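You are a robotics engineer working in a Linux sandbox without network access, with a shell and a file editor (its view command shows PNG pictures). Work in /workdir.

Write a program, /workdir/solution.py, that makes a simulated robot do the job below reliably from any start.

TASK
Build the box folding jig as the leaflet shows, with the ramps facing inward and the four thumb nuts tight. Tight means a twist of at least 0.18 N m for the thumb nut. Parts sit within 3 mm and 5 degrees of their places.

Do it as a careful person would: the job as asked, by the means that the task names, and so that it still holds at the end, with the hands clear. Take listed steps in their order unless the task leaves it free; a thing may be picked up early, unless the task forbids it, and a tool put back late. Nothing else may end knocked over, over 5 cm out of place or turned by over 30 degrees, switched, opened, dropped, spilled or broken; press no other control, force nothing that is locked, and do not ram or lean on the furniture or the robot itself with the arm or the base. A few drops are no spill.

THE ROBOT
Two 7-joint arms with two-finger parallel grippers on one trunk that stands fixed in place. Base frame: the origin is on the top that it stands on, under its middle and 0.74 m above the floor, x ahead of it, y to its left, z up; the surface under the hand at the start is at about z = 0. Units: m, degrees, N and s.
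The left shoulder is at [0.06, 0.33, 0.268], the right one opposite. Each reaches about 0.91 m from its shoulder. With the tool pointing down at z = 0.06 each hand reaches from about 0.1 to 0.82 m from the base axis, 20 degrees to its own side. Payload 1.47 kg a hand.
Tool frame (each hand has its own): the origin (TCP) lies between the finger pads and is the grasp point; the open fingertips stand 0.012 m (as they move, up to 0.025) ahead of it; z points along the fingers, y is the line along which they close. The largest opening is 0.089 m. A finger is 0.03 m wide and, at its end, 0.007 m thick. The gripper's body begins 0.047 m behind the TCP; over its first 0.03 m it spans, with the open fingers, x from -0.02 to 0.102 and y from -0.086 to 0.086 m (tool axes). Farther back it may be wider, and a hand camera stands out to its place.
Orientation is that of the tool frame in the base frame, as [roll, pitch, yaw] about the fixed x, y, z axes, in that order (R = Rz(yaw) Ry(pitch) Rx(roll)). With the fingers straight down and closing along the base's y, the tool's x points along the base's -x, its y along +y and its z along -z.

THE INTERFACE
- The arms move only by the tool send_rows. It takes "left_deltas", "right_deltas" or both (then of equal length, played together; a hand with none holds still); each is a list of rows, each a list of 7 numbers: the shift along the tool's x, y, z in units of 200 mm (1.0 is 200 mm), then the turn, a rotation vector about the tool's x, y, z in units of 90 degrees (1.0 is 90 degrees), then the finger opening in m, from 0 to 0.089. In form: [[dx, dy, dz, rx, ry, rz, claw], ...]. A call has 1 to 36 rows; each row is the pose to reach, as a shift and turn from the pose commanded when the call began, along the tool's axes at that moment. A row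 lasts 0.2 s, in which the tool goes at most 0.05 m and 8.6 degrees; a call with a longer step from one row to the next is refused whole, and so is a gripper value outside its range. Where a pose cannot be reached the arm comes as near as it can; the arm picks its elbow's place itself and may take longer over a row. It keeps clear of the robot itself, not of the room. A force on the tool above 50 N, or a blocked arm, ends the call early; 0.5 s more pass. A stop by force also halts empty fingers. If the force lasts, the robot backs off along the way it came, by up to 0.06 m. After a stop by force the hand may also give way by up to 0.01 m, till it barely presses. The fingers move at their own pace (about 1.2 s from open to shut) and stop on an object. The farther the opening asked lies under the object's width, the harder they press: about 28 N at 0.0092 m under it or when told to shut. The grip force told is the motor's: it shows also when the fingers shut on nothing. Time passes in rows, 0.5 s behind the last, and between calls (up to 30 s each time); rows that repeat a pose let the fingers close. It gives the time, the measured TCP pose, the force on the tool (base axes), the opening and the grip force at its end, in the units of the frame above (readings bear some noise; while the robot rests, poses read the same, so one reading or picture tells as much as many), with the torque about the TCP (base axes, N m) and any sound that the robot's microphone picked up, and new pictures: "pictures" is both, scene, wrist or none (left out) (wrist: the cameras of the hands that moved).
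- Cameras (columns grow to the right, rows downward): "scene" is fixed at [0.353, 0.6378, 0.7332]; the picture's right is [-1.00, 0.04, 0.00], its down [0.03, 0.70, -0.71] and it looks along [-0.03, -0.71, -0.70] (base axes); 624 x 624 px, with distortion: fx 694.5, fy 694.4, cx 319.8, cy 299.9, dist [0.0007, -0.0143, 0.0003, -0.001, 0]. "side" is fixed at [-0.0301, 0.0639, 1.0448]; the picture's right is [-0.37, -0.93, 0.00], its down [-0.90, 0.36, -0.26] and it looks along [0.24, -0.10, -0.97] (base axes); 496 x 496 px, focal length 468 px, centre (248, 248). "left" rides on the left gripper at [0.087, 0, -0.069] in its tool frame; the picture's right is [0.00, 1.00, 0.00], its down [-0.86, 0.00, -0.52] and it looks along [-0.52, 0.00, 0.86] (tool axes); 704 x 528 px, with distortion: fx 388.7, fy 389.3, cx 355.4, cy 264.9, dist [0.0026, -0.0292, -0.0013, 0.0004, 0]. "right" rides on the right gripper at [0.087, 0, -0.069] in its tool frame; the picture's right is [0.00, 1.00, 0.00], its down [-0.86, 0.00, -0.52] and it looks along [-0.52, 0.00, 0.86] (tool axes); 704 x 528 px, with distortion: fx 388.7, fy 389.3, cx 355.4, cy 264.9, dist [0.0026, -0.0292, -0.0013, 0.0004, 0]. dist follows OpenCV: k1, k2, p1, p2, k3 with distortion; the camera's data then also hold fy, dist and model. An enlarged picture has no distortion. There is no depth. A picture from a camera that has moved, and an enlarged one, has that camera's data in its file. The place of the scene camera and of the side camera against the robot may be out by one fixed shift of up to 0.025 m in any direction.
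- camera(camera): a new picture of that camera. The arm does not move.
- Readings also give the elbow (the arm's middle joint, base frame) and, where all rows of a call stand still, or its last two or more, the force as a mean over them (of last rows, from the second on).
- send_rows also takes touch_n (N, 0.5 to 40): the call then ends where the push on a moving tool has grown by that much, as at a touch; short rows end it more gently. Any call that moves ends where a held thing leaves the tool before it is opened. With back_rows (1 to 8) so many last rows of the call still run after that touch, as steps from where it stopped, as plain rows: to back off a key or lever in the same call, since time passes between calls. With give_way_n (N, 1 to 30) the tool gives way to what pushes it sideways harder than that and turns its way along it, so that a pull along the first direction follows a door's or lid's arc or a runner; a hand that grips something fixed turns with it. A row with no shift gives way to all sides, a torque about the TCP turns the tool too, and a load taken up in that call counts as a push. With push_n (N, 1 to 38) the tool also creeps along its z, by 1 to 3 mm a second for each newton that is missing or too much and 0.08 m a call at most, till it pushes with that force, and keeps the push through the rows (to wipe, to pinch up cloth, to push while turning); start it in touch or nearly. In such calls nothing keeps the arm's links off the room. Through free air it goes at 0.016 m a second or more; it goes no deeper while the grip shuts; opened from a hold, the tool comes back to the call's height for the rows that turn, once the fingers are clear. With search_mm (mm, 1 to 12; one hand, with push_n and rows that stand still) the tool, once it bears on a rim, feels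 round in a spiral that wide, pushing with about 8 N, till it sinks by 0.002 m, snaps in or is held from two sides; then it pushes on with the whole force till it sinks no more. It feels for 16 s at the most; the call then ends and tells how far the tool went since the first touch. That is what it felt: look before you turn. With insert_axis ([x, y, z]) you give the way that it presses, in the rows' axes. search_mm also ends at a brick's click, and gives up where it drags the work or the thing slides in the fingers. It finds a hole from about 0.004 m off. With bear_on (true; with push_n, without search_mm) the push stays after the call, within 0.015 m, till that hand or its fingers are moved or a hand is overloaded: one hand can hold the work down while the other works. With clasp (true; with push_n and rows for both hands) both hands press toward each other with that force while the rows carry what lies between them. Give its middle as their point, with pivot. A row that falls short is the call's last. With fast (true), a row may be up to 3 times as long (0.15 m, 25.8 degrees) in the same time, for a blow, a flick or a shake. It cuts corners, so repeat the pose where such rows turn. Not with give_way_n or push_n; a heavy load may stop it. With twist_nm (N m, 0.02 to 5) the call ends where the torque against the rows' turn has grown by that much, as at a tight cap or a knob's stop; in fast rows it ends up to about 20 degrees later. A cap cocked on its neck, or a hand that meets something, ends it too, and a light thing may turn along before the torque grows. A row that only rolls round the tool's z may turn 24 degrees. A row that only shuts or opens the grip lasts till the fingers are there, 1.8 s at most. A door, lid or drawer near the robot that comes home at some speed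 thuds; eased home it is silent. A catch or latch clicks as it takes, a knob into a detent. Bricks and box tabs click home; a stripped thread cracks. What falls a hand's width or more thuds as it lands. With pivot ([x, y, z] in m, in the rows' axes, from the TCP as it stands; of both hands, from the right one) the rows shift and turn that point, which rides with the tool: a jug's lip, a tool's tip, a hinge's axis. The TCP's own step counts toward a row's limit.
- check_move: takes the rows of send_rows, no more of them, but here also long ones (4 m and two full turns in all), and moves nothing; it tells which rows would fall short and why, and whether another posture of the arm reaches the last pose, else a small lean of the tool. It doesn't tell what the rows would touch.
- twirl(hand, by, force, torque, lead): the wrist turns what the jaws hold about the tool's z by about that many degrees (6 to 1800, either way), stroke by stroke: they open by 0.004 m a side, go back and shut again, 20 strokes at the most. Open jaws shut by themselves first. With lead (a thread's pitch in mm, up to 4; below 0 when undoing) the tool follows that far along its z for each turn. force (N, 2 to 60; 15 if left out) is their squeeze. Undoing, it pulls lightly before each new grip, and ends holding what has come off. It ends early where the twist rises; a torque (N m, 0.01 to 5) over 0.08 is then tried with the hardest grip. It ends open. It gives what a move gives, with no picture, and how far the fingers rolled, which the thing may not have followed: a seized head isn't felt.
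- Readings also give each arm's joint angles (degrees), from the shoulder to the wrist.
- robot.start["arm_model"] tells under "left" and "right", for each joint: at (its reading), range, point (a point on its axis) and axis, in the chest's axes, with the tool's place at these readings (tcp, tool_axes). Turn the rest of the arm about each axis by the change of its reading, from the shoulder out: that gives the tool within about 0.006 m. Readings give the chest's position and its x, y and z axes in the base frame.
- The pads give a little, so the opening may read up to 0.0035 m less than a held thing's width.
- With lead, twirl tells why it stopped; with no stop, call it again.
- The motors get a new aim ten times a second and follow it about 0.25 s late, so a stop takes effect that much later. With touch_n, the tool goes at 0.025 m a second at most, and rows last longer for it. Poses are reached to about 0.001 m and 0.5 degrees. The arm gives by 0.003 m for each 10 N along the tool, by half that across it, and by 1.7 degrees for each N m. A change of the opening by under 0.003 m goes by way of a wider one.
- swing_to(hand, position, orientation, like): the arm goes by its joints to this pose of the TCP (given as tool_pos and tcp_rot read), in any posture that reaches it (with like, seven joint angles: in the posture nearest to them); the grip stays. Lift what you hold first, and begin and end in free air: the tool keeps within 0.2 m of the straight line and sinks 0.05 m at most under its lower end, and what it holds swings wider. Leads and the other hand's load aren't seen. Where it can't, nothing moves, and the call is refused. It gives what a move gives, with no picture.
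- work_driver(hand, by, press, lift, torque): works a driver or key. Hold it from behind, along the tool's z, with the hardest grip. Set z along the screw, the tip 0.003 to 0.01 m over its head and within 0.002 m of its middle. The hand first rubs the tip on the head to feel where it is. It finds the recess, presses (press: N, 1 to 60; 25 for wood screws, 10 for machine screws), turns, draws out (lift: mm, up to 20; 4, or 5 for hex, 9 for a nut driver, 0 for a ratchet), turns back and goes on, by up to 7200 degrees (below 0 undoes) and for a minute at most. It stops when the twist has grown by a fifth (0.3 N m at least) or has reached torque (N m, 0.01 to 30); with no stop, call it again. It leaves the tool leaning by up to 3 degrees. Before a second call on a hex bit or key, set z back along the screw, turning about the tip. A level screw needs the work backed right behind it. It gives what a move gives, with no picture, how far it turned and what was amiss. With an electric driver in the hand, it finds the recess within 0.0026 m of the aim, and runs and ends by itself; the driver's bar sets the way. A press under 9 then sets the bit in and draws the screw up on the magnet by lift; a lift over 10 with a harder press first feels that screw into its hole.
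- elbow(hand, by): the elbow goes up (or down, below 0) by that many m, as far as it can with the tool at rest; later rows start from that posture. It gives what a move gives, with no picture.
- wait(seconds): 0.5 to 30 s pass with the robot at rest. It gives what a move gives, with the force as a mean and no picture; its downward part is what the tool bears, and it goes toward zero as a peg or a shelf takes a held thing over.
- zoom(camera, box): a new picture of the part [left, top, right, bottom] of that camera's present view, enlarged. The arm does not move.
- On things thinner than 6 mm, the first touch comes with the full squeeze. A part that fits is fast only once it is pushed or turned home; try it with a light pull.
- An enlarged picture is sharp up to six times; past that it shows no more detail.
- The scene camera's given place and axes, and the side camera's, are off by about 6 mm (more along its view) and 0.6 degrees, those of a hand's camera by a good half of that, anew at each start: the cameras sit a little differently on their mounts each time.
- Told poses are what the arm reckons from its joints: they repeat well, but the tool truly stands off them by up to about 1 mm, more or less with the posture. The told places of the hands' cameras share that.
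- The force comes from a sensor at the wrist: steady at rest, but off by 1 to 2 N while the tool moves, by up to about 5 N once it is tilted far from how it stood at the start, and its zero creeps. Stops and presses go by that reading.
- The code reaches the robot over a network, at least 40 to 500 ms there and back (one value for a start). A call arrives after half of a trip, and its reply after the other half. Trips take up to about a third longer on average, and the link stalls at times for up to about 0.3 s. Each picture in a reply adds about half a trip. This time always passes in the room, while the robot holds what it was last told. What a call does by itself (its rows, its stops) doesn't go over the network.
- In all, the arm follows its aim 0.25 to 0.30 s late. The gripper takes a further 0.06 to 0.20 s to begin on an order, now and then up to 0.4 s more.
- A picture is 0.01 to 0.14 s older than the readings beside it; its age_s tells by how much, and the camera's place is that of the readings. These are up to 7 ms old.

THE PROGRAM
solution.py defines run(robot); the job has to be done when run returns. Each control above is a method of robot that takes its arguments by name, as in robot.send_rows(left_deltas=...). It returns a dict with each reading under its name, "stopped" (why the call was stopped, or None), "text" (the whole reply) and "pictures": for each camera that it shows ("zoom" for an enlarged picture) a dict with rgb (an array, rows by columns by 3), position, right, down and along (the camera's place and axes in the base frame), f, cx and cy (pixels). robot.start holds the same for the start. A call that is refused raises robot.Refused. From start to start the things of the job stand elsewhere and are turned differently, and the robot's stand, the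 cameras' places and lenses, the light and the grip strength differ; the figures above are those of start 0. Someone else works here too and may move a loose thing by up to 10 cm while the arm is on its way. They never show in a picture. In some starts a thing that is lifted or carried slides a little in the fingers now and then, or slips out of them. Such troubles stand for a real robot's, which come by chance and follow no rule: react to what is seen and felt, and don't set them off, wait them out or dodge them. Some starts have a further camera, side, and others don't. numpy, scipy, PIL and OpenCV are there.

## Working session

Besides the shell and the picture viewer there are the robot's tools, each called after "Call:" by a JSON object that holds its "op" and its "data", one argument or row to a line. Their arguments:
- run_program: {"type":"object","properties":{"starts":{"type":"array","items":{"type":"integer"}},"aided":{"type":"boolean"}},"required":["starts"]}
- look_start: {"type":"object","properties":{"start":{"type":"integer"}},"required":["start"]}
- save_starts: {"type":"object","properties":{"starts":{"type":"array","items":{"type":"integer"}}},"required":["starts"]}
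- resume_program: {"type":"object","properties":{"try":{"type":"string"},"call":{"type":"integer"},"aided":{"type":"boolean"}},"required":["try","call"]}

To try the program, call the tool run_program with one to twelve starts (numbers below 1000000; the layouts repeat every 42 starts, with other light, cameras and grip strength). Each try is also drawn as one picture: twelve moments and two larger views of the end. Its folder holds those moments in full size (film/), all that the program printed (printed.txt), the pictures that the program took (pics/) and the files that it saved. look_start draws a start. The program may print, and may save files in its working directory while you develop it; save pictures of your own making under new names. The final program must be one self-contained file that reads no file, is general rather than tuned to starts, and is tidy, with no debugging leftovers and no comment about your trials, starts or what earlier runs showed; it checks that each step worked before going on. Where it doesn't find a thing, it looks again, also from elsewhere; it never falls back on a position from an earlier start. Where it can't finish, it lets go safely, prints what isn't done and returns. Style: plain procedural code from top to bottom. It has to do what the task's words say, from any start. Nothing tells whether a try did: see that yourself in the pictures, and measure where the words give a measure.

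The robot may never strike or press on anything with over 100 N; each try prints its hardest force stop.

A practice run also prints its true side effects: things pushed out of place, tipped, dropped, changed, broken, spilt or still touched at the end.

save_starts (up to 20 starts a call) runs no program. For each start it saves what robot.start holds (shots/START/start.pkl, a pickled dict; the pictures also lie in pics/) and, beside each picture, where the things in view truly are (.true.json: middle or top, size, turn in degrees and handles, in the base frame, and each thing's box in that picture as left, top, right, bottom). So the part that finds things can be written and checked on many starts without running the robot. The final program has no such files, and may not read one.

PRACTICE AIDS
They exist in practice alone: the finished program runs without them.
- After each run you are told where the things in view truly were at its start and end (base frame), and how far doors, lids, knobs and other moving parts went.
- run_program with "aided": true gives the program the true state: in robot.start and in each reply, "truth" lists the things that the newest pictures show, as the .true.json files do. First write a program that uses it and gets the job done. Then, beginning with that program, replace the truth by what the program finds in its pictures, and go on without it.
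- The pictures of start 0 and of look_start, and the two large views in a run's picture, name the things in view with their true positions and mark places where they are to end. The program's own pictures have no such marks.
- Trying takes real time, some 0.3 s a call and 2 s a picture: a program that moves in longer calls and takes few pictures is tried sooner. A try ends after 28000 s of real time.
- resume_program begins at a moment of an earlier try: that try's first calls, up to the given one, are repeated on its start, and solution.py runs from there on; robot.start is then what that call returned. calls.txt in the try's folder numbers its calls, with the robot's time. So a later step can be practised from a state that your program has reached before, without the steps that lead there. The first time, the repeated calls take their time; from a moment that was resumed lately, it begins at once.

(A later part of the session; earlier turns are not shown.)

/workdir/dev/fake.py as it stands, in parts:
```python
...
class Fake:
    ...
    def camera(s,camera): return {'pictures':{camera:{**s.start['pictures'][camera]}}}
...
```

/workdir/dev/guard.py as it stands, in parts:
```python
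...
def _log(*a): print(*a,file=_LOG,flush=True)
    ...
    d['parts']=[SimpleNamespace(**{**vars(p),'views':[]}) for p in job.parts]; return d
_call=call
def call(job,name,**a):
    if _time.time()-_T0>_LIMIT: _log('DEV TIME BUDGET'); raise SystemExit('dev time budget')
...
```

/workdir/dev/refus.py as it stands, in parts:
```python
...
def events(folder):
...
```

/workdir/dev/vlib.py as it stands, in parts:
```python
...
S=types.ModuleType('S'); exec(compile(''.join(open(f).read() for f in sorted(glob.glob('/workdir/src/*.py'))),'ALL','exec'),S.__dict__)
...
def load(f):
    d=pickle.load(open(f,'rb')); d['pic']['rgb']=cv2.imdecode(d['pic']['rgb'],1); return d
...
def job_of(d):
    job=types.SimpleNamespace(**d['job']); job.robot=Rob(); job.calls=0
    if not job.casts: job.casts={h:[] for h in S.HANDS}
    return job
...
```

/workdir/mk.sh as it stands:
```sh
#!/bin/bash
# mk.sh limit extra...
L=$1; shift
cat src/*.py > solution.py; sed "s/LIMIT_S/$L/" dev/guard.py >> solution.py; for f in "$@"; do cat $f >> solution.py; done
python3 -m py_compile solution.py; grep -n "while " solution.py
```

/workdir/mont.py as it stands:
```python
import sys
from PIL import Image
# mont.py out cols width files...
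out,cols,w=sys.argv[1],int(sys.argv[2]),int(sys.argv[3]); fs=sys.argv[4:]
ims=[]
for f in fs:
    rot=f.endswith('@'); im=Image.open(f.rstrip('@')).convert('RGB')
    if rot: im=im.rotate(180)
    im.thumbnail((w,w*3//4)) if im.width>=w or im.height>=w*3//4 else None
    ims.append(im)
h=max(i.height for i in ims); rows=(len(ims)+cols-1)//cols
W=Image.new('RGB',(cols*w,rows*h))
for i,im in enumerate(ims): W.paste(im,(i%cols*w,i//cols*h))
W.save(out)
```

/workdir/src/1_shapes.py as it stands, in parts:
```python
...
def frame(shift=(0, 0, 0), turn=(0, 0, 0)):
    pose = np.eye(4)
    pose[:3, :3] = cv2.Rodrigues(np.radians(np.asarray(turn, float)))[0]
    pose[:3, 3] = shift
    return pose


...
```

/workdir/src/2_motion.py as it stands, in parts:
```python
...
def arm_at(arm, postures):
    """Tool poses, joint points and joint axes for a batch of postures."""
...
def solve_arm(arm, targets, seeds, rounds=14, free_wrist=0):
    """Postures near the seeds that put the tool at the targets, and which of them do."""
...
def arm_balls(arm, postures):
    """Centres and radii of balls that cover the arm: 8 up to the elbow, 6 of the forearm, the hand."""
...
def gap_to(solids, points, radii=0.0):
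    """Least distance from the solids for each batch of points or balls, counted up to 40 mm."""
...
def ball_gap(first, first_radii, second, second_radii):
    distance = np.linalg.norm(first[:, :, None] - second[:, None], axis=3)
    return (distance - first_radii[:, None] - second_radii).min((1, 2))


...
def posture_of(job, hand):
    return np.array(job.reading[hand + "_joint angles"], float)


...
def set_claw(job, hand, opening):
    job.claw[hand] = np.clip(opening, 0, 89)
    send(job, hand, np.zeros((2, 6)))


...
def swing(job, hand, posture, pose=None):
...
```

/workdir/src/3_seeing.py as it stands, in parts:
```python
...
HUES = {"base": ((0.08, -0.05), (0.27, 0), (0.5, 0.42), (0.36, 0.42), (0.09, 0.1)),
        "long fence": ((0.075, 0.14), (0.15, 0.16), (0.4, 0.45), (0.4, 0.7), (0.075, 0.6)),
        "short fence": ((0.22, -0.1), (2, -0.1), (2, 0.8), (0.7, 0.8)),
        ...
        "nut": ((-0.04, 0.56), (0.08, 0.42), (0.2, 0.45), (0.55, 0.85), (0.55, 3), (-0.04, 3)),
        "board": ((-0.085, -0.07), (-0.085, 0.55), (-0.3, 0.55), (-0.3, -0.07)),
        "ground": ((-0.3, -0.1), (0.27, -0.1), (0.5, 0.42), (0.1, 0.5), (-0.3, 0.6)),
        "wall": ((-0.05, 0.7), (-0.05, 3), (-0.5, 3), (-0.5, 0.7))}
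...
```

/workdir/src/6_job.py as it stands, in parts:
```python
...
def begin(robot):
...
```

View /tmp/o.png

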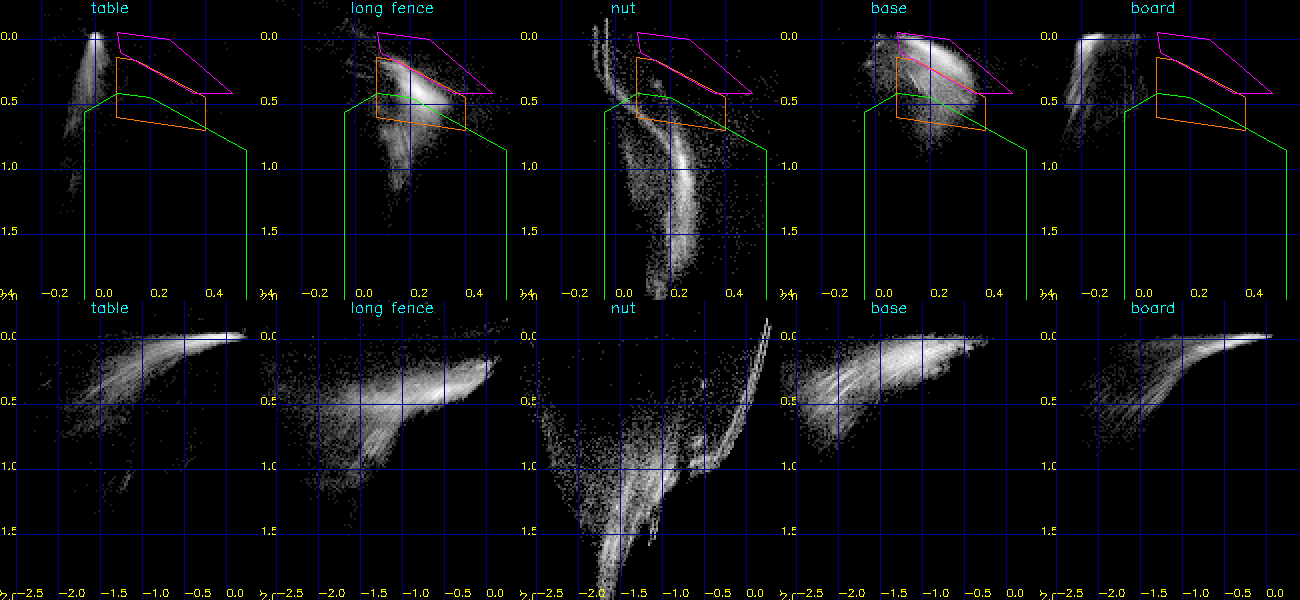

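```bash
cd /workdir && python3 - <<'EOF'
f='src/3_seeing.py'; s=open(f).read()
s=s.replace('(0.4, 0.45), (0.4, 0.7), (0.075, 0.6)),','(0.4, 0.45), (0.38, 0.7), (0.2, 1.15), (0.075, 1.15)),')
s=s.replace('"board": ((-0.085, -0.07), (-0.085, 0.55), (-0.3, 0.55), (-0.3, -0.07)),','"board": ((-0.085, -0.07), (-0.085, 0.25), (-0.17, 0.75), (-0.34, 0.75), (-0.3, -0.07)),')
s=s.replace('(0.5, 0.42), (0.1, 0.5), (-0.3, 0.6)),','(0.5, 0.42), (0.1, 0.5), (0, 0.8), (-0.34, 0.8)),')
open(f,'w').write(s)
EOF
python3 dev/refus.py runs/011_start1 runs/011_start4 runs/011_start29 | head -50; grep -n "stopped" runs/011_start1/log.txt | cut -c1-330 | grep swing
```

```text
t1 143 REF r [77, 6, 2, 130, 0, 43, -21] [76, 1, 4, 126, 0, 53, -22] [138, 116, 169] w29 other/mast/self [46, 58, 210]
t1 158 REF l [18, 0, 1, 107, 0, 72, -81] [78, 36, -1, 89, 1, 55, -29] [195, -270, 94] w88 other/mast/self [33, 66, 262]
t1 159 REF l [18, 0, 1, 107, 0, 72, -81] [78, 32, -1, 85, 1, 63, -29] [194, -271, 155] w88 other/mast/self [24, 66, 262]
t1 228 REF l [44, 13, 2, 116, -2, 51, 62] [75, 36, 2, 89, -2, 55, 153] [204, -268, 94] w88 other/mast/self [40, 74, 243]
t1 229 REF l [44, 13, 2, 116, -2, 51, 62] [75, 32, 3, 85, -2, 63, 153] [196, -271, 155] w88 other/mast/self [25, 72, 243]
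t1 232 REF l [44, 6, 3, 102, -1, 73, 62] [45, 44, 42, 87, -32, 61, -10] [207, -270, 99] w88 other/mast/self [42, 124, 272]
t1 233 REF l [44, 6, 3, 102, -1, 73, 62] [45, 40, 44, 84, -29, 68, -11] [201, -268, 153] w88 other/mast/self [31, 122, 272]
t1 236 REF l [43, 10, 4, 73, -1, 97, 62] [35, 55, 61, 86, -50, 69, -1] [199, -270, 93] w88 other/mast/self [36, 131, 299]
t1 237 REF l [43, 10, 4, 73, -1, 97, 62] [35, 51, 64, 82, -46, 75, -3] [198, -273, 154] w88 other/mast/self [28, 130, 305]
t1 241 REF l [42, 40, 29, 56, -25, 98, 30] [46, 44, 40, 88, -31, 60, 170] [207, -265, 87] w88 other/mast/self [45, 123, 296]
t1 242 REF l [42, 40, 29, 56, -25, 98, 30] [46, 39, 43, 84, -28, 67, 168] [197, -273, 160] w88 other/mast/self [26, 128, 302]
t1 258 REF r [54, -8, -14, 144, 127, -15, -22] [57, 4, -8, 127, 84, 10, -7] [463, 84, 225] w48 other/mast/self [325, 152, 158]
t1 259 REF r [54, -8, -14, 144, 127, -15, -22] [61, 9, -6, 116, 63, 26, 1] [386, 199, 255] w48 other/mast/self [265, 151, 158]
t1 262 REF r [76, -7, -28, 114, 113, -17, -36] [73, 5, -17, 108, 72, 8, -13] [459, 199, 408] w48 other/mast/self [266, 138, 247]
t1 264 REF r [76, -7, -28, 114, 113, -17, -36] [54, 15, 10, 103, 42, 23, 3] [348, 288, 310] w48 other/mast/self [189, 129, 247]
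t1 267 REF r [148, -9, -99, 75, 151, -41, -83] [121, 3, -65, 79, 108, -15, -53] [490, 110, 695] w48 other/mast/self [268, 150, 302]
t1 269 REF r [148, -9, -99, 75, 151, -41, -83] [117, 5, -58, 79, 102, -13, -50] [459, 151, 698] w48 other/mast/self [235, 138, 302]
t1 270 REF r [148, -9, -99, 75, 151, -41, -83] [118, 5, -58, 74, 103, -9, -53] [431, 163, 748] w48 other/mast/self [237, 132, 302]
t1 272 STOP r [172, -30, -83, 54, 110, -67, -74] [166, -30, -78, 57, 101, -49, -76] [561, 7, 685] w48 other/mast/self [405, 190, 325]
t1 274 REF r [166, -30, -78, 57, 101, -49, -76] [131, -31, -59, 74, 76, -14, -60] [561, -68, 835] w48 other/mast/self [415, 190, 315]
t1 455 REF r [166, -30, -78, 57, 101, -49, -76] [139, -17, -58, 69, 76, -24, -53] [438, 30, 876] w48 other/mast/self [347, 190, 321]
t1 456 STOP r [166, -30, -78, 57, 101, -49, -76] [155, -28, -75, 68, 97, -39, -68] [567, 10, 692] w48 other/mast/self [402, 190, 322]
t1 457 REF r [155, -28, -75, 68, 97, -39, -68] [103, -22, -39, 113, 48, 1, -77] [413, 128, 608] w48 other/mast/self [304, 190, 249]
t4 112 REF r [-90, -35, 26, 157, -112, -12, 57] [-107, -34, 36, 167, -152, -45, 101] [140, -434, 94] w88 other/mast/self [322, 107, 16]
t4 113 REF r [-90, -35, 26, 157, -112, -12, 57] [-106, -43, 30, 162, -156, -60, 102] [139, -429, 153] w88 other/mast/self [314, 87, 10]
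t4 184 REF r [0, -33, 3, 161, -90, -50, -11] [-8, -30, 20, 159, -167, -51, 37] [191, -275, 139] w48 other/mast/self [339, 105, 20]
t4 185 REF r [0, -33, 3, 161, -90, -50, -11] [-8, -36, 17, 152, -168, -63, 37] [196, -273, 201] w48 other/mast/self [338, 112, 16]
29 338 REF r [47, 25, 4, 95, 11, 39, -32] [75, 45, 6, 85, 14, 22, -31] [180, 400, 98] w88 other/mast/self [16, 71, 285]
29 342 REF r [47, 21, 4, 78, 8, 60, -28] [58, 59, 37, 63, -33, 53, -4] [190, 398, 94] w88 other/mast/self [21, 116, 310]
29 348 REF r [47, 40, 20, 62, -13, 57, -15] [52, 51, 35, 84, -32, 25, -2] [182, 400, 103] w88 other/mast/self [16, 121, 302]
29 349 REF r [47, 40, 20, 62, -13, 57, -15] [50, 46, 39, 83, -29, 32, -4] [179, 398, 163] w88 other/mast/self [1, 129, 304]
29 352 REF r [55, 43, 11, 34, -6, 80, -18] [80, 44, 0, 85, 22, 23, 144] [178, 400, 106] w88 other/mast/self [12, 57, 301]
29 355 REF r [60, 31, 11, 40, -8, 86, -11] [74, 40, -1, 74, 20, 39, 143] [246, 402, 209] w88 other/mast/self [10, 81, 315]
29 356 REF r [60, 31, 11, 40, -8, 86, -11] [50, 68, 59, 61, -56, 61, 4] [184, 400, 97] w88 other/mast/self [17, 112, 328]
29 364 REF r [52, 54, 45, 41, -31, 80, -16] [38, 66, 62, 81, -67, 39, 13] [171, 400, 102] w88 other/mast/self [8, 121, 306]
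ok [[19. 22. 27. 38. 40. 56. 59. 59.]
 [25. 25. 33. 33. 33. 33. 33. 33.]
 [12. 13. 21. 23. 28. 28. 31. 33.]]
[-172. -113. -172.    0. -172.  -92. -172.] [172. 115. 172. 178. 172. 175. 172.]
420:#272 swing r t=449.3 [560.4, 8.8, 688.4] [-95.1, -20.4, -51.5] F [-1.3, -1.5, -4.4] Tz 0.01 w 48.2 q [166, -30, -78, 57, 101, -49, -76] off 22 !['stops so far: 1, the hardest at 50 N', 'stopped (right hand): the force on the tool passed its limit at 50 N (the readings are from after the stop); the commanded pose is now the m
787:#456 swing r t=494.1 [564.9, 12.5, 694.2] [-89.6, -24.6, -52.9] F [-4.0, -3.6, -8.3] Tz 0.13 w 48.2 q [155, -28, -75, 68, 97, -39, -68] off 20 !['stops so far: 2, the hardest at 110 N', 'stopped (right hand): the force on the tool passed its limit at 110 N (the readings are from after the stop); the commanded pose is now the
```

```bash
cd /workdir && grep "^#2\(4[3-9]\|5[0-9]\|6[0-6]\) " runs/011_start1/log.txt | sed 's/F \[.*Tz [^ ]*//; s/it found.*//' | cut -c1-170; echo; grep "^#1\(8[3-9]\|9[0-7]\) " runs/011_start4/log.txt | sed 's/F \[.*Tz [^ ]*//; s/it found.*//' | cut -c1-170; grep -n "^25[0-9]\|^ *25[0-9]" runs/011_start1/calls.txt | head; grep "^1 \|^4 " tab.txt | cut -c1-400
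```

```text
#243 swing l t=415.3 [376.5, -137.9, 383.3] [-169.0, 4.7, -34.7]  w 88.6 q [59, 54, 19, 7, -27, 129, 21] off 0  [385]
#244 REFUSED swing_to [ 201.6 -269.5   94.8] [ 46.  44.  40.  88. -31.  60. 170.] 
#245 swing l t=417.9 [520.4, 240.7, 464.0] [-167.7, -0.4, 6.2]  w 88.6 q [13, 9, 6, 66, -13, 109, 21] off 3  [387]
#246 swing l t=420.7 [284.9, 518.4, 369.3] [179.9, 0.0, 61.2]  w 88.6 q [-40, -35, 0, 125, 0, 90, 21] off 0  [389]
#247 swing r t=424.0 [545.6, -339.8, 364.2] [-121.0, 39.9, -86.1]  w 88.6 q [2, -27, -8, 143, 85, 26, 34] off 0  [390]
#248 swing r t=425.6 [461.3, -320.8, 200.8] [-139.2, 26.3, -107.5]  w 88.6 q [23, -24, -12, 152, 128, -6, -3] off 0  [391]
#249 swing r t=427.2 [201.1, -269.8, 95.1] [-179.6, -0.2, -105.1]  w 88.6 q [46, -20, -17, 161, 170, -39, -37] off 1  [392]
#250 camera right [0.8/393]
#251 send_ r t=429.2 [201.5, -269.4, 95.2] [-179.8, -0.1, -105.1]  w 88.6   [395]
#252 send_ r t=430.8 [201.5, -269.3, 95.1] [-179.8, -0.1, -104.6]  w 64.4   [396]
#253 send_ r t=434.4 [202.0, -269.7, 25.4] [-179.8, -0.1, -104.6]  w 64.4   [398]
#254 send_ r t=436.0 [201.9, -269.7, 25.5] [-179.8, -0.1, -104.6]  w 48.2   [399]
#255 send_ r t=437.6 [201.4, -269.4, 95.1] [-179.8, -0.1, -104.6]  w 48.2   [400]
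#256 camera right [0.9/401]
#257 swing r t=439.5 [436.5, -157.7, 155.0] [-144.0, 1.7, -70.5]  w 48.2 q [54, -8, -14, 144, 127, -15, -22] off 1  [403]
#258 REFUSED swing_to [463.9  86.3 224.4] [ 57.   4.  -8. 127.  84.  10.  -7.] 
#259 REFUSED swing_to [395.5 197.4 261.7] [ 61.   9.  -6. 116.  63.  26.   1.] 
#260 swing r t=441.2 [436.8, -157.7, 296.0] [-143.9, 1.9, -70.6]  w 48.2 q [78, -20, -36, 123, 146, -42, -50] off 0  [405]
#261 swing r t=442.7 [534.3, -9.7, 404.6] [-115.6, -13.4, -50.8]  w 48.2 q [76, -7, -28, 114, 113, -17, -36] off 4  [406]
#262 REFUSED swing_to [463.4 194.7 412.2] [ 73.   5. -17. 108.  72.   8. -13.] 
#263 camera right [1.1/407]
#264 REFUSED swing_to [348.8 288.1 306. ] [ 54.  15.  10. 103.  42.  23.   3.] 
#265 REFUSED swing_to [329.2 297.9 342.5] [ 54.  14.  11. 101.  43.  27.   2.] 
#266 swing r t=445.6 [533.7, -9.0, 544.5] [-115.5, -13.4, -50.8]  w 48.2 q [148, -9, -99, 75, 151, -41, -83] off 3  [410]

#183 swing r t=392.5 [333.8, -82.4, 324.2] [115.7, -17.7, 139.5]  w 48.3 q [0, -33, 3, 161, -90, -50, -11] off 1  [319]
#184 REFUSED swing_to [ 194.4 -274.2  139.7] [  -8.  -30.   20.  159. -167.  -51.   37.] 
#185 REFUSED swing_to [ 194.4 -274.2  199.7] [  -8.  -36.   17.  152. -168.  -63.   37.] 
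#186 swing r t=395.2 [333.7, -81.7, 464.1] [115.7, -17.9, 139.8]  w 48.3 q [-5, -36, 6, 132, -111, -58, 28] off 0  [321]
#187 REFUSED swing_to [ 194.4 -274.2  139.7] [  -8.  -30.   20.  159. -167.  -51.   37.] 
#188 camera right [1.1/323]
#189 swing r t=398.7 [380.8, -115.4, 692.5] [12.5, -61.1, -147.3]  w 48.3 q [9, -34, 0, 138, -40, -56, 39] off 1  [325]
#190 swing r t=401.1 [477.3, -351.8, 639.7] [-66.1, -5.4, -103.5]  w 48.3 q [20, -32, -5, 145, 30, -54, 52] off 0  [327]
#191 swing r t=403.7 [421.6, -435.4, 328.5] [-130.1, 37.3, -151.5]  w 48.3 q [31, -30, -9, 151, 101, -51, 62] off 2  [329]
#192 swing r t=406.1 [193.2, -274.2, 140.9] [-179.5, -0.5, 143.3]  w 48.3 q [44, -28, -15, 158, 171, -50, 74] off 1  [331]
#193 camera right [1.2/332]
#194 send_ r t=408.5 [192.9, -275.1, 112.0] [-179.6, -0.4, 143.3]  w 48.3   [333]
#195 camera right [1.3/335]
#196 send_ r t=413.5 [193.2, -275.2, 69.2] [-179.6, -0.4, 143.3]  w 48.3  !["stopped in row 16 (right hand): the force on the tool changed by as much as was asked; the co
#197 send_ r t=415.0 [193.2, -275.2, 69.2] [-179.6, -0.4, 143.3]  w 55.5   [340]
250:250 450.3 s camera
251:251 450.8 s camera
252:252 451.3 s camera
253:253 451.9 s camera
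254:254 452.5 s camera
255:255 453.0 s camera
256:256 453.6 s camera
257:257 454.1 s camera
258:258 454.6 s camera
259:259 455.1 s camera
```

```bash
cd /workdir && cat > dev/null.py <<'EOF'
import sys; sys.path.insert(0,'/workdir/dev')
from vlib import *
d=load('runs/011_start1/v0036.pkl'); job=job_of(d); arm=job.arms['right']
T,P,A=S.arm_at(arm,np.array([0,0,0,90,0,90,0.])); print(P[0].round(),A[0].round(),T[0,:3,3])
rng=np.random.default_rng(0)
for xyz in((202,-270,25),(193,-274,85),(134,-446,25)):
    G=S.frame(xyz,(0,0,0))@S.POINT_DOWN; N=600
    seeds=rng.uniform(arm.low,arm.high,(N,7)); seeds[:,3]=150
    q,ok=S.solve_arm(arm,[G]*N,seeds,50,25); q=q[ok]
    C,r=S.arm_balls(arm,q); self_=S.ball_gap(C[:,12:-3],r[12:-3],C[:,:6],r[:6]); tr=S.gap_to(S.TRUNK,C[:,6:],r[6:]); low=(C[:,4:14,2]-r[4:14]).min(1)
    W=S.arm_at(arm,q)[1][:,4]; b=np.degrees(np.arctan2(W[:,1]-xyz[1],W[:,0]-xyz[0]))
    print(xyz); seen=set()
    for i in np.lexsort((np.abs(q[:,2]),(b/30).round(),q[:,5]>0)):
        k=(q[i,5]>0,round(b[i]/30))
        if k not in seen and self_[i]>-25 and q[i,5]>0: seen.add(k); print(' ',int(b[i]),q[i].astype(int).tolist(),int(self_[i]),int(tr[i]),int(low[i]))
EOF
python3 dev/null.py
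```

```text
[[  60. -330.  268.]
 [  60. -330.  268.]
 [  60. -330.  561.]
 [ 113. -330.  561.]
 [ 455. -330.  639.]
 [ 455. -330.  639.]
 [ 531. -330.  542.]] [[ 0.  0.  1.]
 [ 0.  1.  0.]
 [-0. -0.  1.]
 [ 0.  1.  0.]
 [ 1. -0.  0.]
 [-0.  1. -0.]
 [ 0. -0. -1.]] [ 531.07 -330.01  391.82]
(202, -270, 25)
(193, -274, 85)
(134, -446, 25)
```

```bash
cd /workdir && sed -i 's/ and self_\[i\]>-25 and q\[i,5\]>0//; s/(b\/30)/(b\/45)/; s/b\[i\]\/30/b[i]\/45/' dev/null.py && python3 dev/null.py | tail -n +14; grep -n "check_move" -r dev/*.py runs/00*/*.py 2>/dev/null | head -3
```

```text
(202, -270, 25)
  -69 [-76, -55, 78, 174, -105, -56, 110] 32 9 209
  -23 [-56, -14, 65, 165, -146, -24, 156] 38 40 209
  11 [-19, -4, 38, 162, -171, -21, -168] 38 40 209
  34 [65, -4, -38, 162, 171, -21, -145] 38 40 209
  78 [106, -18, -66, 166, 139, -26, -101] 38 40 209
  113 [121, -50, -77, 173, 107, -51, -66] 34 40 209
(193, -274, 85)
  -70 [-76, -78, 64, 173, -116, -81, 109] 28 -22 220
  -26 [-40, -32, 44, 165, -146, -43, 153] 28 40 267
  10 [3, -19, 14, 162, -171, -36, -169] 28 40 269
  34 [41, -19, -14, 162, 171, -36, -145] 28 40 269
  70 [84, -31, -43, 165, 148, -42, -109] 28 40 268
  112 [118, -71, -62, 172, 119, -75, -67] 28 40 228
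(134, -446, 25)
  -113 [-133, -19, 57, 170, -140, -25, 66] 21 34 209
  -69 [-85, -6, 23, 165, -171, -20, 110] 21 34 209
  -45 [-29, -7, -23, 165, 171, -20, 134] 21 34 209
  -22 [3, -11, -49, 167, 155, -22, 157] 21 34 209
  23 [31, -34, -66, 174, 120, -36, -156] 21 34 209
```

```bash
cd /workdir && cat > dev/refus2.py <<'EOF'
import sys; sys.path.insert(0,'/workdir/dev'); from refus import *
seen=set()
for f in sys.argv[1:]:
    for job,c,h,a,b,o,w,res in events(f):
        if min(a[5],b[5])>5 or (f.endswith('t1') and 275<c<450): continue
        P=np.linspace(a,b,21); T=S.arm_at(job.arms[h],P)[0]; tilt=np.degrees(np.arccos(-T[:,2,2])); p=T[:,:3,3]
        print(f[-2:],c,res,'w%d'%w,a[4:].astype(int).tolist(),b[4:].astype(int).tolist(),'tilt %d %d %d'%(tilt[0],tilt.max(),tilt[-1]),'bow %d sag %d'%(np.linalg.norm(p-np.linspace(p[0],p[-1],21),axis=1).max(),min(p[0,2],p[-1,2])-p[:,2].min()),p[0].astype(int).tolist(),p[-1].astype(int).tolist())
EOF
python3 dev/refus2.py runs/011_start1 runs/011_start4 runs/011_start29; python3 - <<'EOF'
import sys; sys.path.insert(0,'/workdir/dev'); from vlib import *
d=load('runs/011_start1/v0256.pkl'); job=job_of(d); print(job.leaflet[0][0].round().tolist(), job.walls[0][0].min(0))
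EOF
```

```text
t1 248 ok w88 [85, 26, 34] [128, -6, -3] tilt 66 66 47 bow 26 sag 0 [544, -339, 358] [461, -320, 202]
t1 249 ok w88 [128, -6, -3] [170, -39, -37] tilt 47 47 0 bow 28 sag 0 [461, -320, 202] [199, -273, 94]
t1 257 ok w48 [162, -40, -25] [127, -15, -22] tilt 0 35 35 bow 28 sag 0 [201, -269, 95] [431, -155, 153]
t1 258 REF w48 [127, -15, -22] [84, 10, -7] tilt 35 48 48 bow 31 sag 0 [431, -155, 153] [463, 84, 225]
t1 259 REF w48 [127, -15, -22] [63, 26, 1] tilt 35 51 46 bow 72 sag 0 [431, -155, 153] [386, 199, 255]
t1 260 ok w48 [127, -15, -22] [146, -42, -50] tilt 35 39 36 bow 16 sag 0 [431, -155, 153] [436, -155, 300]
t1 261 ok w48 [146, -42, -50] [113, -17, -36] tilt 36 65 65 bow 24 sag 0 [436, -155, 300] [536, -9, 407]
t1 262 REF w48 [113, -17, -36] [72, 8, -13] tilt 65 69 64 bow 30 sag 0 [536, -9, 407] [459, 199, 408]
t1 264 REF w48 [113, -17, -36] [42, 23, 3] tilt 65 69 47 bow 76 sag 0 [536, -9, 407] [348, 288, 310]
t1 265 REF w48 [113, -17, -36] [43, 27, 2] tilt 65 70 48 bow 81 sag 0 [536, -9, 407] [326, 297, 332]
t1 266 ok w48 [113, -17, -36] [151, -41, -83] tilt 65 67 64 bow 24 sag 0 [536, -9, 407] [536, -13, 541]
t1 267 REF w48 [151, -41, -83] [108, -15, -53] tilt 64 95 95 bow 37 sag 0 [536, -13, 541] [490, 110, 695]
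t1 269 REF w48 [151, -41, -83] [102, -13, -50] tilt 64 96 96 bow 49 sag 0 [536, -13, 541] [459, 151, 698]
t1 270 REF w48 [151, -41, -83] [103, -9, -53] tilt 64 101 101 bow 53 sag 0 [536, -13, 541] [431, 163, 748]
t1 271 ok w48 [151, -41, -83] [110, -67, -74] tilt 64 65 65 bow 21 sag 0 [536, -13, 541] [530, -8, 604]
t1 272 STOP w48 [110, -67, -74] [101, -49, -76] tilt 65 84 84 bow 4 sag 0 [530, -8, 604] [561, 7, 685]
t1 274 REF w48 [101, -49, -76] [76, -14, -60] tilt 84 114 114 bow 27 sag 0 [561, 7, 685] [561, -68, 835]
t1 450 REF w48 [101, -49, -76] [76, -14, -60] tilt 84 114 114 bow 27 sag 0 [561, 7, 685] [561, -68, 835]
t1 452 REF w48 [101, -49, -76] [76, -14, -60] tilt 84 114 114 bow 27 sag 0 [561, 7, 685] [561, -68, 835]
t1 454 REF w48 [101, -49, -76] [76, -14, -60] tilt 84 114 114 bow 27 sag 0 [561, 7, 685] [561, -68, 835]
t1 455 REF w48 [101, -49, -76] [76, -24, -53] tilt 84 115 115 bow 36 sag 0 [561, 7, 685] [438, 30, 876]
t1 456 STOP w48 [101, -49, -76] [97, -39, -68] tilt 84 90 90 bow 2 sag 0 [561, 7, 685] [567, 10, 692]
t1 457 REF w48 [97, -39, -68] [48, 1, -77] tilt 90 100 84 bow 82 sag 0 [567, 10, 692] [413, 128, 608]
t1 462 ok w88 [-14, -73, -6] [-4, -72, -3] tilt 90 90 89 bow 2 sag 0 [550, 16, 192] [552, 15, 249]
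t1 463 ok w88 [-4, -72, -3] [-5, -32, 0] tilt 89 98 98 bow 34 sag 0 [552, 15, 249] [648, -235, 469]
t1 464 ok w88 [-5, -32, 0] [-1, 9, -4] tilt 98 98 83 bow 29 sag 0 [648, -235, 469] [559, -392, 563]
t4 111 ok w88 [-78, 24, 19] [-112, -12, 57] tilt 68 68 49 bow 26 sag 0 [303, -724, 377] [297, -635, 216]
t4 112 REF w88 [-112, -12, 57] [-152, -45, 101] tilt 49 49 0 bow 31 sag 0 [297, -635, 216] [140, -434, 94]
t4 113 REF w88 [-112, -12, 57] [-156, -60, 102] tilt 49 49 1 bow 31 sag 4 [297, -635, 216] [139, -429, 153]
t4 114 ok w88 [-112, -12, 57] [-122, -50, 73] tilt 49 52 49 bow 22 sag 0 [297, -635, 216] [294, -636, 356]
t4 115 REF w88 [-122, -50, 73] [-152, -45, 101] tilt 49 49 0 bow 37 sag 0 [294, -636, 356] [140, -434, 94]
t4 116 ok w88 [-122, -50, 73] [-61, -4, 69] tilt 49 74 68 bow 65 sag 0 [294, -636, 356] [459, -631, 418]
t4 117 ok w88 [-61, -4, 69] [1, 39, 64] tilt 68 68 0 bow 67 sag 0 [459, -631, 418] [408, -385, 101]
t4 171 ok w88 [39, 27, -32] [74, 1, -76] tilt 35 50 50 bow 35 sag 0 [298, -56, 194] [440, -248, 213]
t4 172 ok w88 [74, 1, -76] [110, -24, -118] tilt 50 50 35 bow 35 sag 0 [440, -248, 213] [344, -457, 141]
t4 173 ok w88 [110, -24, -118] [146, -49, -160] tilt 35 35 0 bow 36 sag 0 [344, -457, 141] [137, -430, 94]
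t4 181 ok w48 [145, -49, -159] [66, -53, -109] tilt 0 68 68 bow 72 sag 0 [138, -432, 94] [321, -634, 315]
t4 182 ok w48 [66, -53, -109] [-11, -51, -60] tilt 68 103 103 bow 73 sag 0 [321, -634, 315] [466, -348, 519]
t4 183 ok w48 [-11, -51, -60] [-90, -50, -11] tilt 103 103 65 bow 70 sag 0 [466, -348, 519] [330, -78, 323]
t4 184 REF w48 [-90, -50, -11] [-167, -51, 37] tilt 65 65 0 bow 65 sag 0 [330, -78, 323] [191, -275, 139]
t4 185 REF w48 [-90, -50, -11] [-168, -63, 37] tilt 65 65 0 bow 65 sag 2 [330, -78, 323] [196, -273, 201]
t4 186 ok w48 [-90, -50, -11] [-111, -58, 28] tilt 65 66 65 bow 8 sag 0 [330, -78, 323] [336, -84, 466]
t4 187 REF w48 [-111, -58, 28] [-167, -51, 37] tilt 65 65 0 bow 55 sag 0 [336, -84, 466] [191, -275, 139]
t4 189 ok w48 [-111, -58, 28] [-40, -56, 39] tilt 65 118 118 bow 49 sag 0 [336, -84, 466] [380, -118, 698]
t4 190 ok w48 [-40, -56, 39] [30, -54, 52] tilt 118 126 113 bow 47 sag 0 [380, -118, 698] [478, -356, 637]
t4 191 ok w48 [30, -54, 52] [101, -51, 62] tilt 113 113 59 bow 45 sag 0 [478, -356, 637] [423, -436, 329]
t4 192 ok w48 [101, -51, 62] [171, -50, 74] tilt 59 59 0 bow 43 sag 0 [423, -436, 329] [196, -274, 140]
t4 201 ok w88 [170, -50, 74] [84, -3, 40] tilt 0 46 46 bow 57 sag 5 [193, -275, 139] [440, -449, 201]
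t4 202 ok w88 [84, -3, 40] [-1, 43, 6] tilt 46 46 0 bow 61 sag 0 [440, -449, 201] [268, -502, 105]
t4 351 ok w88 [8, 47, 54] [14, 3, 30] tilt 31 62 62 bow 36 sag 0 [438, 233, 338] [296, -17, 318]
t4 360 ok w88 [13, 2, 30] [7, 46, 30] tilt 62 62 32 bow 37 sag 0 [294, -15, 317] [439, 242, 336]
29 47 ok w52 [-17, 35, 100] [-13, 3, 104] tilt 26 46 46 bow 28 sag 0 [558, 174, 252] [361, -53, 268]
29 395 ok w30 [-11, 0, -68] [12, 78, -127] tilt 47 47 15 bow 62 sag 0 [370, 33, 273] [371, 229, 140]
[[524.0, -90.0, -0.0], [518.0, 330.0, 0.0], [720.0, -87.0, -0.0], [714.0, 333.0, 0.0], [684.0, -88.0, 267.0], [678.0, 332.0, 267.0], [678.0, -88.0, 267.0], [672.0, 332.0, 267.0]] [  748. -1200.     0.]
```

```bash
cd /workdir && grep "439.5\|437.6" runs/011_start1/calls.txt; cat > dev/probe.py <<'EOF'
def run(robot):
    job=begin(robot); job.claw['right']=0; h='right'; arm=job.arms[h]
    a=posture_of(job,h); b=np.array([57,4,-8,127,84,10,-7.])
    def tr(name,q):
        ok=swing(job,h,np.array(q,float)); _log(name,ok)
        if ok and not swing(job,h,a): _log('NO WAY BACK')
    for s in(.15,.3,.5,.75,1): tr(s,a+s*(b-a))
    for j in range(7):
        q=a.copy(); q[j]=b[j]; tr('j%d'%(j+1),q)
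    q=a.copy(); q[0]+=30; tr('j1+30',q)
    q=b.copy(); q[0]-=50; tr('b j1-50',q)
    r=robot.camera(camera='scene')
EOF
./mk.sh 200 dev/probe.py
```

```text
238 437.6 s send_rows
239 437.6 s camera
240 439.5 s swing_to
1079:    """Upright grips, the best first, that the other hand can take while this grip holds."""
```

Call:
{"op": "resume_program", "data": {
  "try": "011_start1",
  "call": 240,
  "aided": true
}}

```text
start 1: the program crashed; ended at 431 s after 0 calls; force stops 0; side effects: jig clamp1 is still touched; picture: runs/012_start1/film.png
truly, at the start (base frame, m): jig base middle [0.348, 0.13, 0.036], turned -90.0 degrees; long fence middle [0.526, 0.401, 0.033], turned -153.0 degrees; short fence middle [0.402, 0.385, 0.03], turned -90.0 degrees; long fence middle [0.334, 0.385, 0.034], turned -90.0 degrees; short fence middle [0.137, 0.117, 0.022], turned 102.0 degrees; corner clamp middle [0.579, -0.161, 0.006], turned -133.0 degrees; corner clamp middle [0.188, -0.266, 0.006], turned -60.0 degrees; corner clamp middle [0.136, -0.158, 0.006], turned 53.0 degrees; corner clamp middle [0.439, -0.301, 0.006], turned -107.0 degrees; thumb nut middle [0.308, -0.291, 0.007], turned 4.0 degrees; thumb nut middle [0.259, -0.179, 0.015], turned 78.0 degrees; thumb nut middle [0.369, -0.061, 0.015], turned 128.0 degrees; thumb nut middle [0.166, -0.033, 0.007], turned 7.0 degrees; clamp board middle [0.368, -0.125, 0.004], turned -90.0 degrees; jig leaflet middle [0.619, 0.121, 0.133], turned -89.0 degrees; fence board middle [0.368, 0.385, 0.004], turned -90.0 degrees
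truly, at the end (base frame, m): jig base middle [0.348, 0.13, 0.036], turned -90.0 degrees; long fence middle [0.27, 0.13, 0.054], turned 90.0 degrees; short fence middle [0.348, 0.032, 0.05], turned 180.0 degrees; long fence middle [0.426, 0.13, 0.054], turned -90.0 degrees; short fence middle [0.349, 0.228, 0.05], turned 0.0 degrees; corner clamp middle [0.283, 0.044, 0.05], turned 180.0 degrees; corner clamp middle [0.436, -0.157, 0.131], turned -32.0 degrees; corner clamp middle [0.415, 0.216, 0.05], turned 0.0 degrees; corner clamp middle [0.415, 0.045, 0.05], turned -91.0 degrees; thumb nut middle [0.308, -0.291, 0.007], turned 4.0 degrees; thumb nut middle [0.259, -0.179, 0.015], turned 78.0 degrees; thumb nut middle [0.369, -0.061, 0.015], turned 128.0 degrees; thumb nut middle [0.166, -0.033, 0.007], turned 7.0 degrees; clamp board middle [0.368, -0.125, 0.004], turned -90.0 degrees; jig leaflet middle [0.619, 0.121, 0.133], turned -89.0 degrees; fence board middle [0.368, 0.385, 0.004], turned -90.0 degrees
dev time budget
```

```bash
cd /workdir; python3 - <<'EOF'
s=open('/workdir/dev/guard.py').read()
s=s.replace("_call=call\n","_begin=begin\ndef begin(robot):\n    global _T0\n    _T0=_time.time(); return _begin(robot)\n_call=call\n")
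open('/workdir/dev/guard.py','w').write(s)
EOF
sed -i 's/grep -n "while "/grep -nE "^ *while "/' mk.sh; ./mk.sh 200 dev/probe.py
```

```text
(no output)
```

Call:
{"op": "resume_program", "data": {
  "try": "011_start1",
  "call": 240,
  "aided": true
}}

```text
start 1: the program ran to its end; ended at 462 s after 26 calls; force stops 0; side effects: jig clamp1 is still touched; picture: runs/013_start1/film.png
truly, at the start (base frame, m): jig base middle [0.348, 0.13, 0.036], turned -90.0 degrees; long fence middle [0.526, 0.401, 0.033], turned -153.0 degrees; short fence middle [0.402, 0.385, 0.03], turned -90.0 degrees; long fence middle [0.334, 0.385, 0.034], turned -90.0 degrees; short fence middle [0.137, 0.117, 0.022], turned 102.0 degrees; corner clamp middle [0.579, -0.161, 0.006], turned -133.0 degrees; corner clamp middle [0.188, -0.266, 0.006], turned -60.0 degrees; corner clamp middle [0.136, -0.158, 0.006], turned 53.0 degrees; corner clamp middle [0.439, -0.301, 0.006], turned -107.0 degrees; thumb nut middle [0.308, -0.291, 0.007], turned 4.0 degrees; thumb nut middle [0.259, -0.179, 0.015], turned 78.0 degrees; thumb nut middle [0.369, -0.061, 0.015], turned 128.0 degrees; thumb nut middle [0.166, -0.033, 0.007], turned 7.0 degrees; clamp board middle [0.368, -0.125, 0.004], turned -90.0 degrees; jig leaflet middle [0.619, 0.121, 0.133], turned -89.0 degrees; fence board middle [0.368, 0.385, 0.004], turned -90.0 degrees
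truly, at the end (base frame, m): jig base middle [0.348, 0.13, 0.036], turned -90.0 degrees; long fence middle [0.27, 0.13, 0.054], turned 90.0 degrees; short fence middle [0.348, 0.032, 0.05], turned 180.0 degrees; long fence middle [0.426, 0.13, 0.054], turned -90.0 degrees; short fence middle [0.349, 0.228, 0.05], turned 0.0 degrees; corner clamp middle [0.283, 0.044, 0.05], turned 180.0 degrees; corner clamp middle [0.437, -0.16, 0.132], turned -36.0 degrees; corner clamp middle [0.415, 0.216, 0.05], turned 0.0 degrees; corner clamp middle [0.415, 0.045, 0.05], turned -91.0 degrees; thumb nut middle [0.308, -0.291, 0.007], turned 4.0 degrees; thumb nut middle [0.259, -0.179, 0.015], turned 78.0 degrees; thumb nut middle [0.369, -0.061, 0.015], turned 128.0 degrees; thumb nut middle [0.166, -0.033, 0.007], turned 7.0 degrees; clamp board middle [0.368, -0.125, 0.004], turned -90.0 degrees; jig leaflet middle [0.619, 0.121, 0.133], turned -89.0 degrees; fence board middle [0.368, 0.385, 0.004], turned -90.0 degrees
```

```bash
cd /workdir && grep -v "^#" runs/013_start1/log.txt | tr '\n' ';'
```

```text
0.15 True;0.3 True;0.5 True;0.75 True;1 False;j1 True;j2 True;j3 True;j4 True;j5 False;j6 True;j7 True;j1+30 True;b j1-50 False;
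```

```bash
cd /workdir && cat > dev/probe.py <<'EOF'
def run(robot):
    job=begin(robot); job.claw['right']=0; h='right'; arm=job.arms[h]
    a=posture_of(job,h); b=np.array([57,4,-8,127,84,10,-7.])
    def tr(name,q,back=True):
        ok=swing(job,h,np.array(q,float)); _log(name,ok)
        if back and ok and not swing(job,h,a): _log('NO WAY BACK')
    for j5 in(100,95,92,88,84,80,70,60,40,20):
        q=a.copy(); q[4]=j5; tr('j5=%d'%j5,q)
    for s in(.75,1,1.5,2,2.5,2,1.5,1,.5,0): tr('chain %s'%s,a+s*(b-a),False)
    set_claw(job,h,89)
    tr('open 1',b)
EOF
./mk.sh 300 dev/probe.py
```

```text
(no output)
```

Call:
{"op": "resume_program", "data": {
  "try": "011_start1",
  "call": 240,
  "aided": true
}}

```text
start 1: the program ran to its end; ended at 461 s after 27 calls; force stops 0; side effects: none; picture: runs/014_start1/film.png
truly, at the start (base frame, m): jig base middle [0.348, 0.13, 0.036], turned -90.0 degrees; long fence middle [0.526, 0.401, 0.033], turned -153.0 degrees; short fence middle [0.402, 0.385, 0.03], turned -90.0 degrees; long fence middle [0.334, 0.385, 0.034], turned -90.0 degrees; short fence middle [0.137, 0.117, 0.022], turned 102.0 degrees; corner clamp middle [0.579, -0.161, 0.006], turned -133.0 degrees; corner clamp middle [0.188, -0.266, 0.006], turned -60.0 degrees; corner clamp middle [0.136, -0.158, 0.006], turned 53.0 degrees; corner clamp middle [0.439, -0.301, 0.006], turned -107.0 degrees; thumb nut middle [0.308, -0.291, 0.007], turned 4.0 degrees; thumb nut middle [0.259, -0.179, 0.015], turned 78.0 degrees; thumb nut middle [0.369, -0.061, 0.015], turned 128.0 degrees; thumb nut middle [0.166, -0.033, 0.007], turned 7.0 degrees; clamp board middle [0.368, -0.125, 0.004], turned -90.0 degrees; jig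 leaflet middle [0.619, 0.121, 0.133], turned -89.0 degrees; fence board middle [0.368, 0.385, 0.004], turned -90.0 degrees
truly, at the end (base frame, m): jig base middle [0.348, 0.13, 0.036], turned -90.0 degrees; long fence middle [0.27, 0.13, 0.054], turned 90.0 degrees; short fence middle [0.348, 0.032, 0.05], turned 180.0 degrees; long fence middle [0.426, 0.13, 0.054], turned -90.0 degrees; short fence middle [0.349, 0.228, 0.05], turned 0.0 degrees; corner clamp middle [0.283, 0.044, 0.05], turned 180.0 degrees; corner clamp middle [0.444, -0.157, 0.014], turned -21.0 degrees; corner clamp middle [0.415, 0.216, 0.05], turned 0.0 degrees; corner clamp middle [0.415, 0.045, 0.05], turned -91.0 degrees; thumb nut middle [0.308, -0.291, 0.007], turned 4.0 degrees; thumb nut middle [0.259, -0.179, 0.015], turned 78.0 degrees; thumb nut middle [0.369, -0.061, 0.015], turned 128.0 degrees; thumb nut middle [0.166, -0.033, 0.007], turned 7.0 degrees; clamp board middle [0.368, -0.125, 0.004], turned -90.0 degrees; jig leaflet middle [0.619, 0.121, 0.133], turned -89.0 degrees; fence board middle [0.368, 0.385, 0.004], turned -90.0 degrees
```

```bash
cd /workdir && grep -v "^#" runs/014_start1/log.txt | tr '\n' ';'; grep -o "off [0-9]*" runs/014_start1/log.txt | tr '\n' ' '
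```

```text
j5=100 True;j5=95 True;j5=92 True;j5=88 True;j5=84 False;j5=80 False;j5=70 False;j5=60 False;j5=40 False;j5=20 False;chain 0.75 True;chain 1 True;chain 1.5 True;chain 2 True;chain 2.5 True;chain 2 True;chain 1.5 True;chain 1 True;chain 0.5 True;chain 0 True;open 1 True;off 2 off 7 off 1 off 1 off 7 off 7 off 2 off 1 off 1 off 0 off 0 off 2 off 0 off 1 off 2 off 4 off 5 off 3 off 2 off 2 
```

```bash
cd /workdir; ls shots/34/pics shots/1/pics | tr '\n' ' '; python3 mont.py /tmp/o.png 4 380 shots/{1,34,13,17}/pics/000_scene.png $(ls shots/{0,1,34,13,17,35,2,3}/pics/000_side.png 2>/dev/null | head -4); ls shots/{0,1,34,13,17,35,2,3}/pics/000_side.png 2>/dev/null | head -4
```

```text
shots/1/pics: 000_left.json 000_left.png 000_left.true.json 000_right.json 000_right.png 000_right.true.json 000_scene.json 000_scene.png 000_scene.true.json 000_side.json 000_side.png 000_side.true.json  shots/34/pics: 000_left.json 000_left.png 000_left.true.json 000_right.json 000_right.png 000_right.true.json 000_scene.json 000_scene.png 000_scene.true.json 000_side.json 000_side.png 000_side.true.json shots/0/pics/000_side.png
shots/1/pics/000_side.png
shots/13/pics/000_side.png
shots/17/pics/000_side.png
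```

View /tmp/o.png

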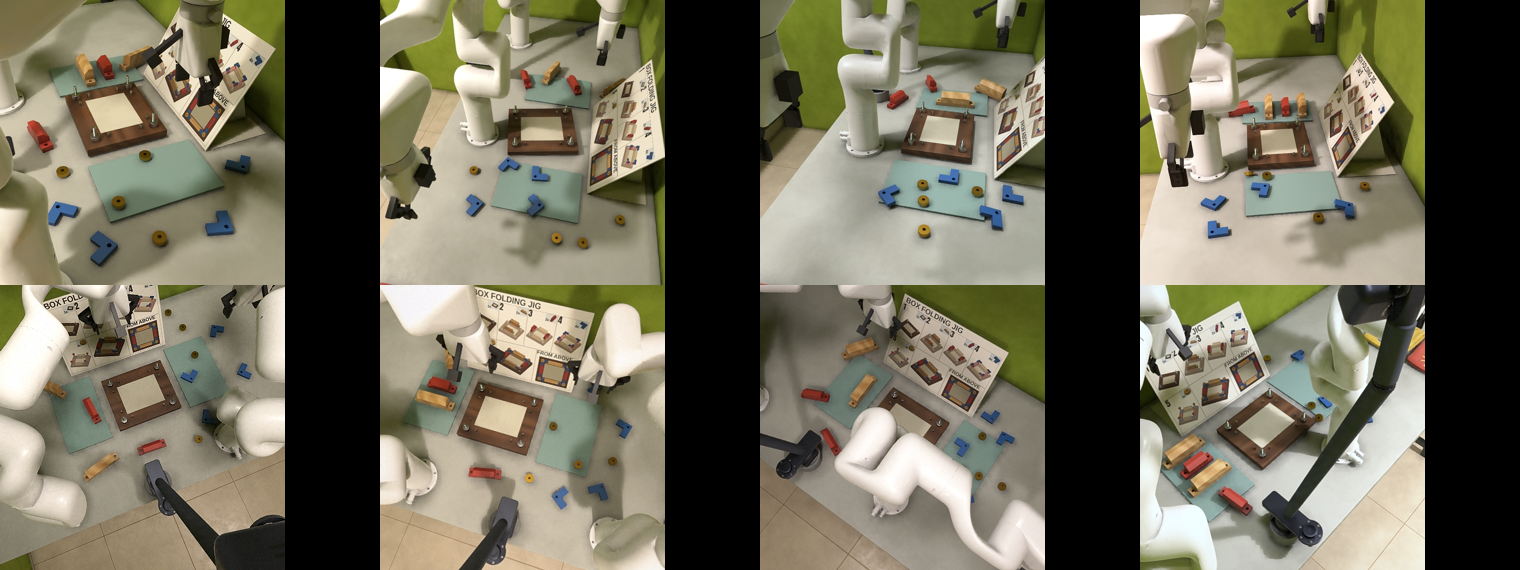

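```bash
cd /workdir && python3 - <<'EOF'
import sys; sys.path.insert(0,'/workdir/dev'); from vlib import *
d=load('runs/011_start1/v0256.pkl'); job=job_of(d); arm=job.arms['right']
for q in([-40,-35,0,125,0,90,0],[-40,-35,0,125,0,90,160],[-70,-35,0,125,0,90,160],[-75,-45,0,135,70,60,-150],[-75,-25,0,160,70,60,-150],[-75,-45,0,135,-70,60,150],[-75,-25,0,160,-70,60,150],[-85,-45,0,135,-80,75,90],[-85,-45,0,135,-80,75,-90],[-85,-20,0,160,-80,75,-90],[-85,-20,0,160,-80,75,90]):
    T=S.arm_at(arm,np.array(q,float))[0][0]; C=T@S.frame(S.CAMERA_IN_TOOL,(0,-31,0)); print(q,T[:3,3].round(),C[:3,3].round(),C[:3,2])
EOF
```

```text
[-40, -35, 0, 125, 0, 90, 0] [ 285. -519.  369.] [ 352. -575.  438.] [-0.39  0.33 -0.86]
[-40, -35, 0, 125, 0, 90, 160] [ 285. -519.  369.] [ 203. -489.  438.] [ 0.48 -0.18 -0.86]
[-70, -35, 0, 125, 0, 90, 160] [ 161. -606.  369.] [ 105. -539.  438.] [ 0.33 -0.39 -0.86]
[-75, -45, 0, 135, 70, 60, -150] [ 313. -637.  530.] [ 282. -542.  578.] [ 0.6  -0.68 -0.42]
[-75, -25, 0, 160, 70, 60, -150] [ 300. -589.  192.] [ 285. -555.  297.] [ 0.46 -0.17 -0.87]
[-75, -45, 0, 135, -70, 60, 150] [  -6. -722.  530.] [ -26. -624.  578.] [-0.18 -0.89 -0.42]
[-75, -25, 0, 160, -70, 60, 150] [ -19. -674.  192.] [ -22. -638.  297.] [-0.31 -0.37 -0.87]
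[-85, -45, 0, 135, -80, 75, 90] [-127. -657.  552.] [ -79. -635.  649.] [-0.7  -0.28 -0.65]
[-85, -45, 0, 135, -80, 75, -90] [-127. -657.  552.] [ -49. -632.  478.] [-0.88 -0.3   0.36]
[-85, -20, 0, 160, -80, 75, -90] [-129. -635.  219.] [ -55. -560.  185.] [-0.86 -0.5   0.06]
[-85, -20, 0, 160, -80, 75, 90] [-129. -635.  219.] [ -73. -694.  295.] [-0.75  0.29 -0.59]
```

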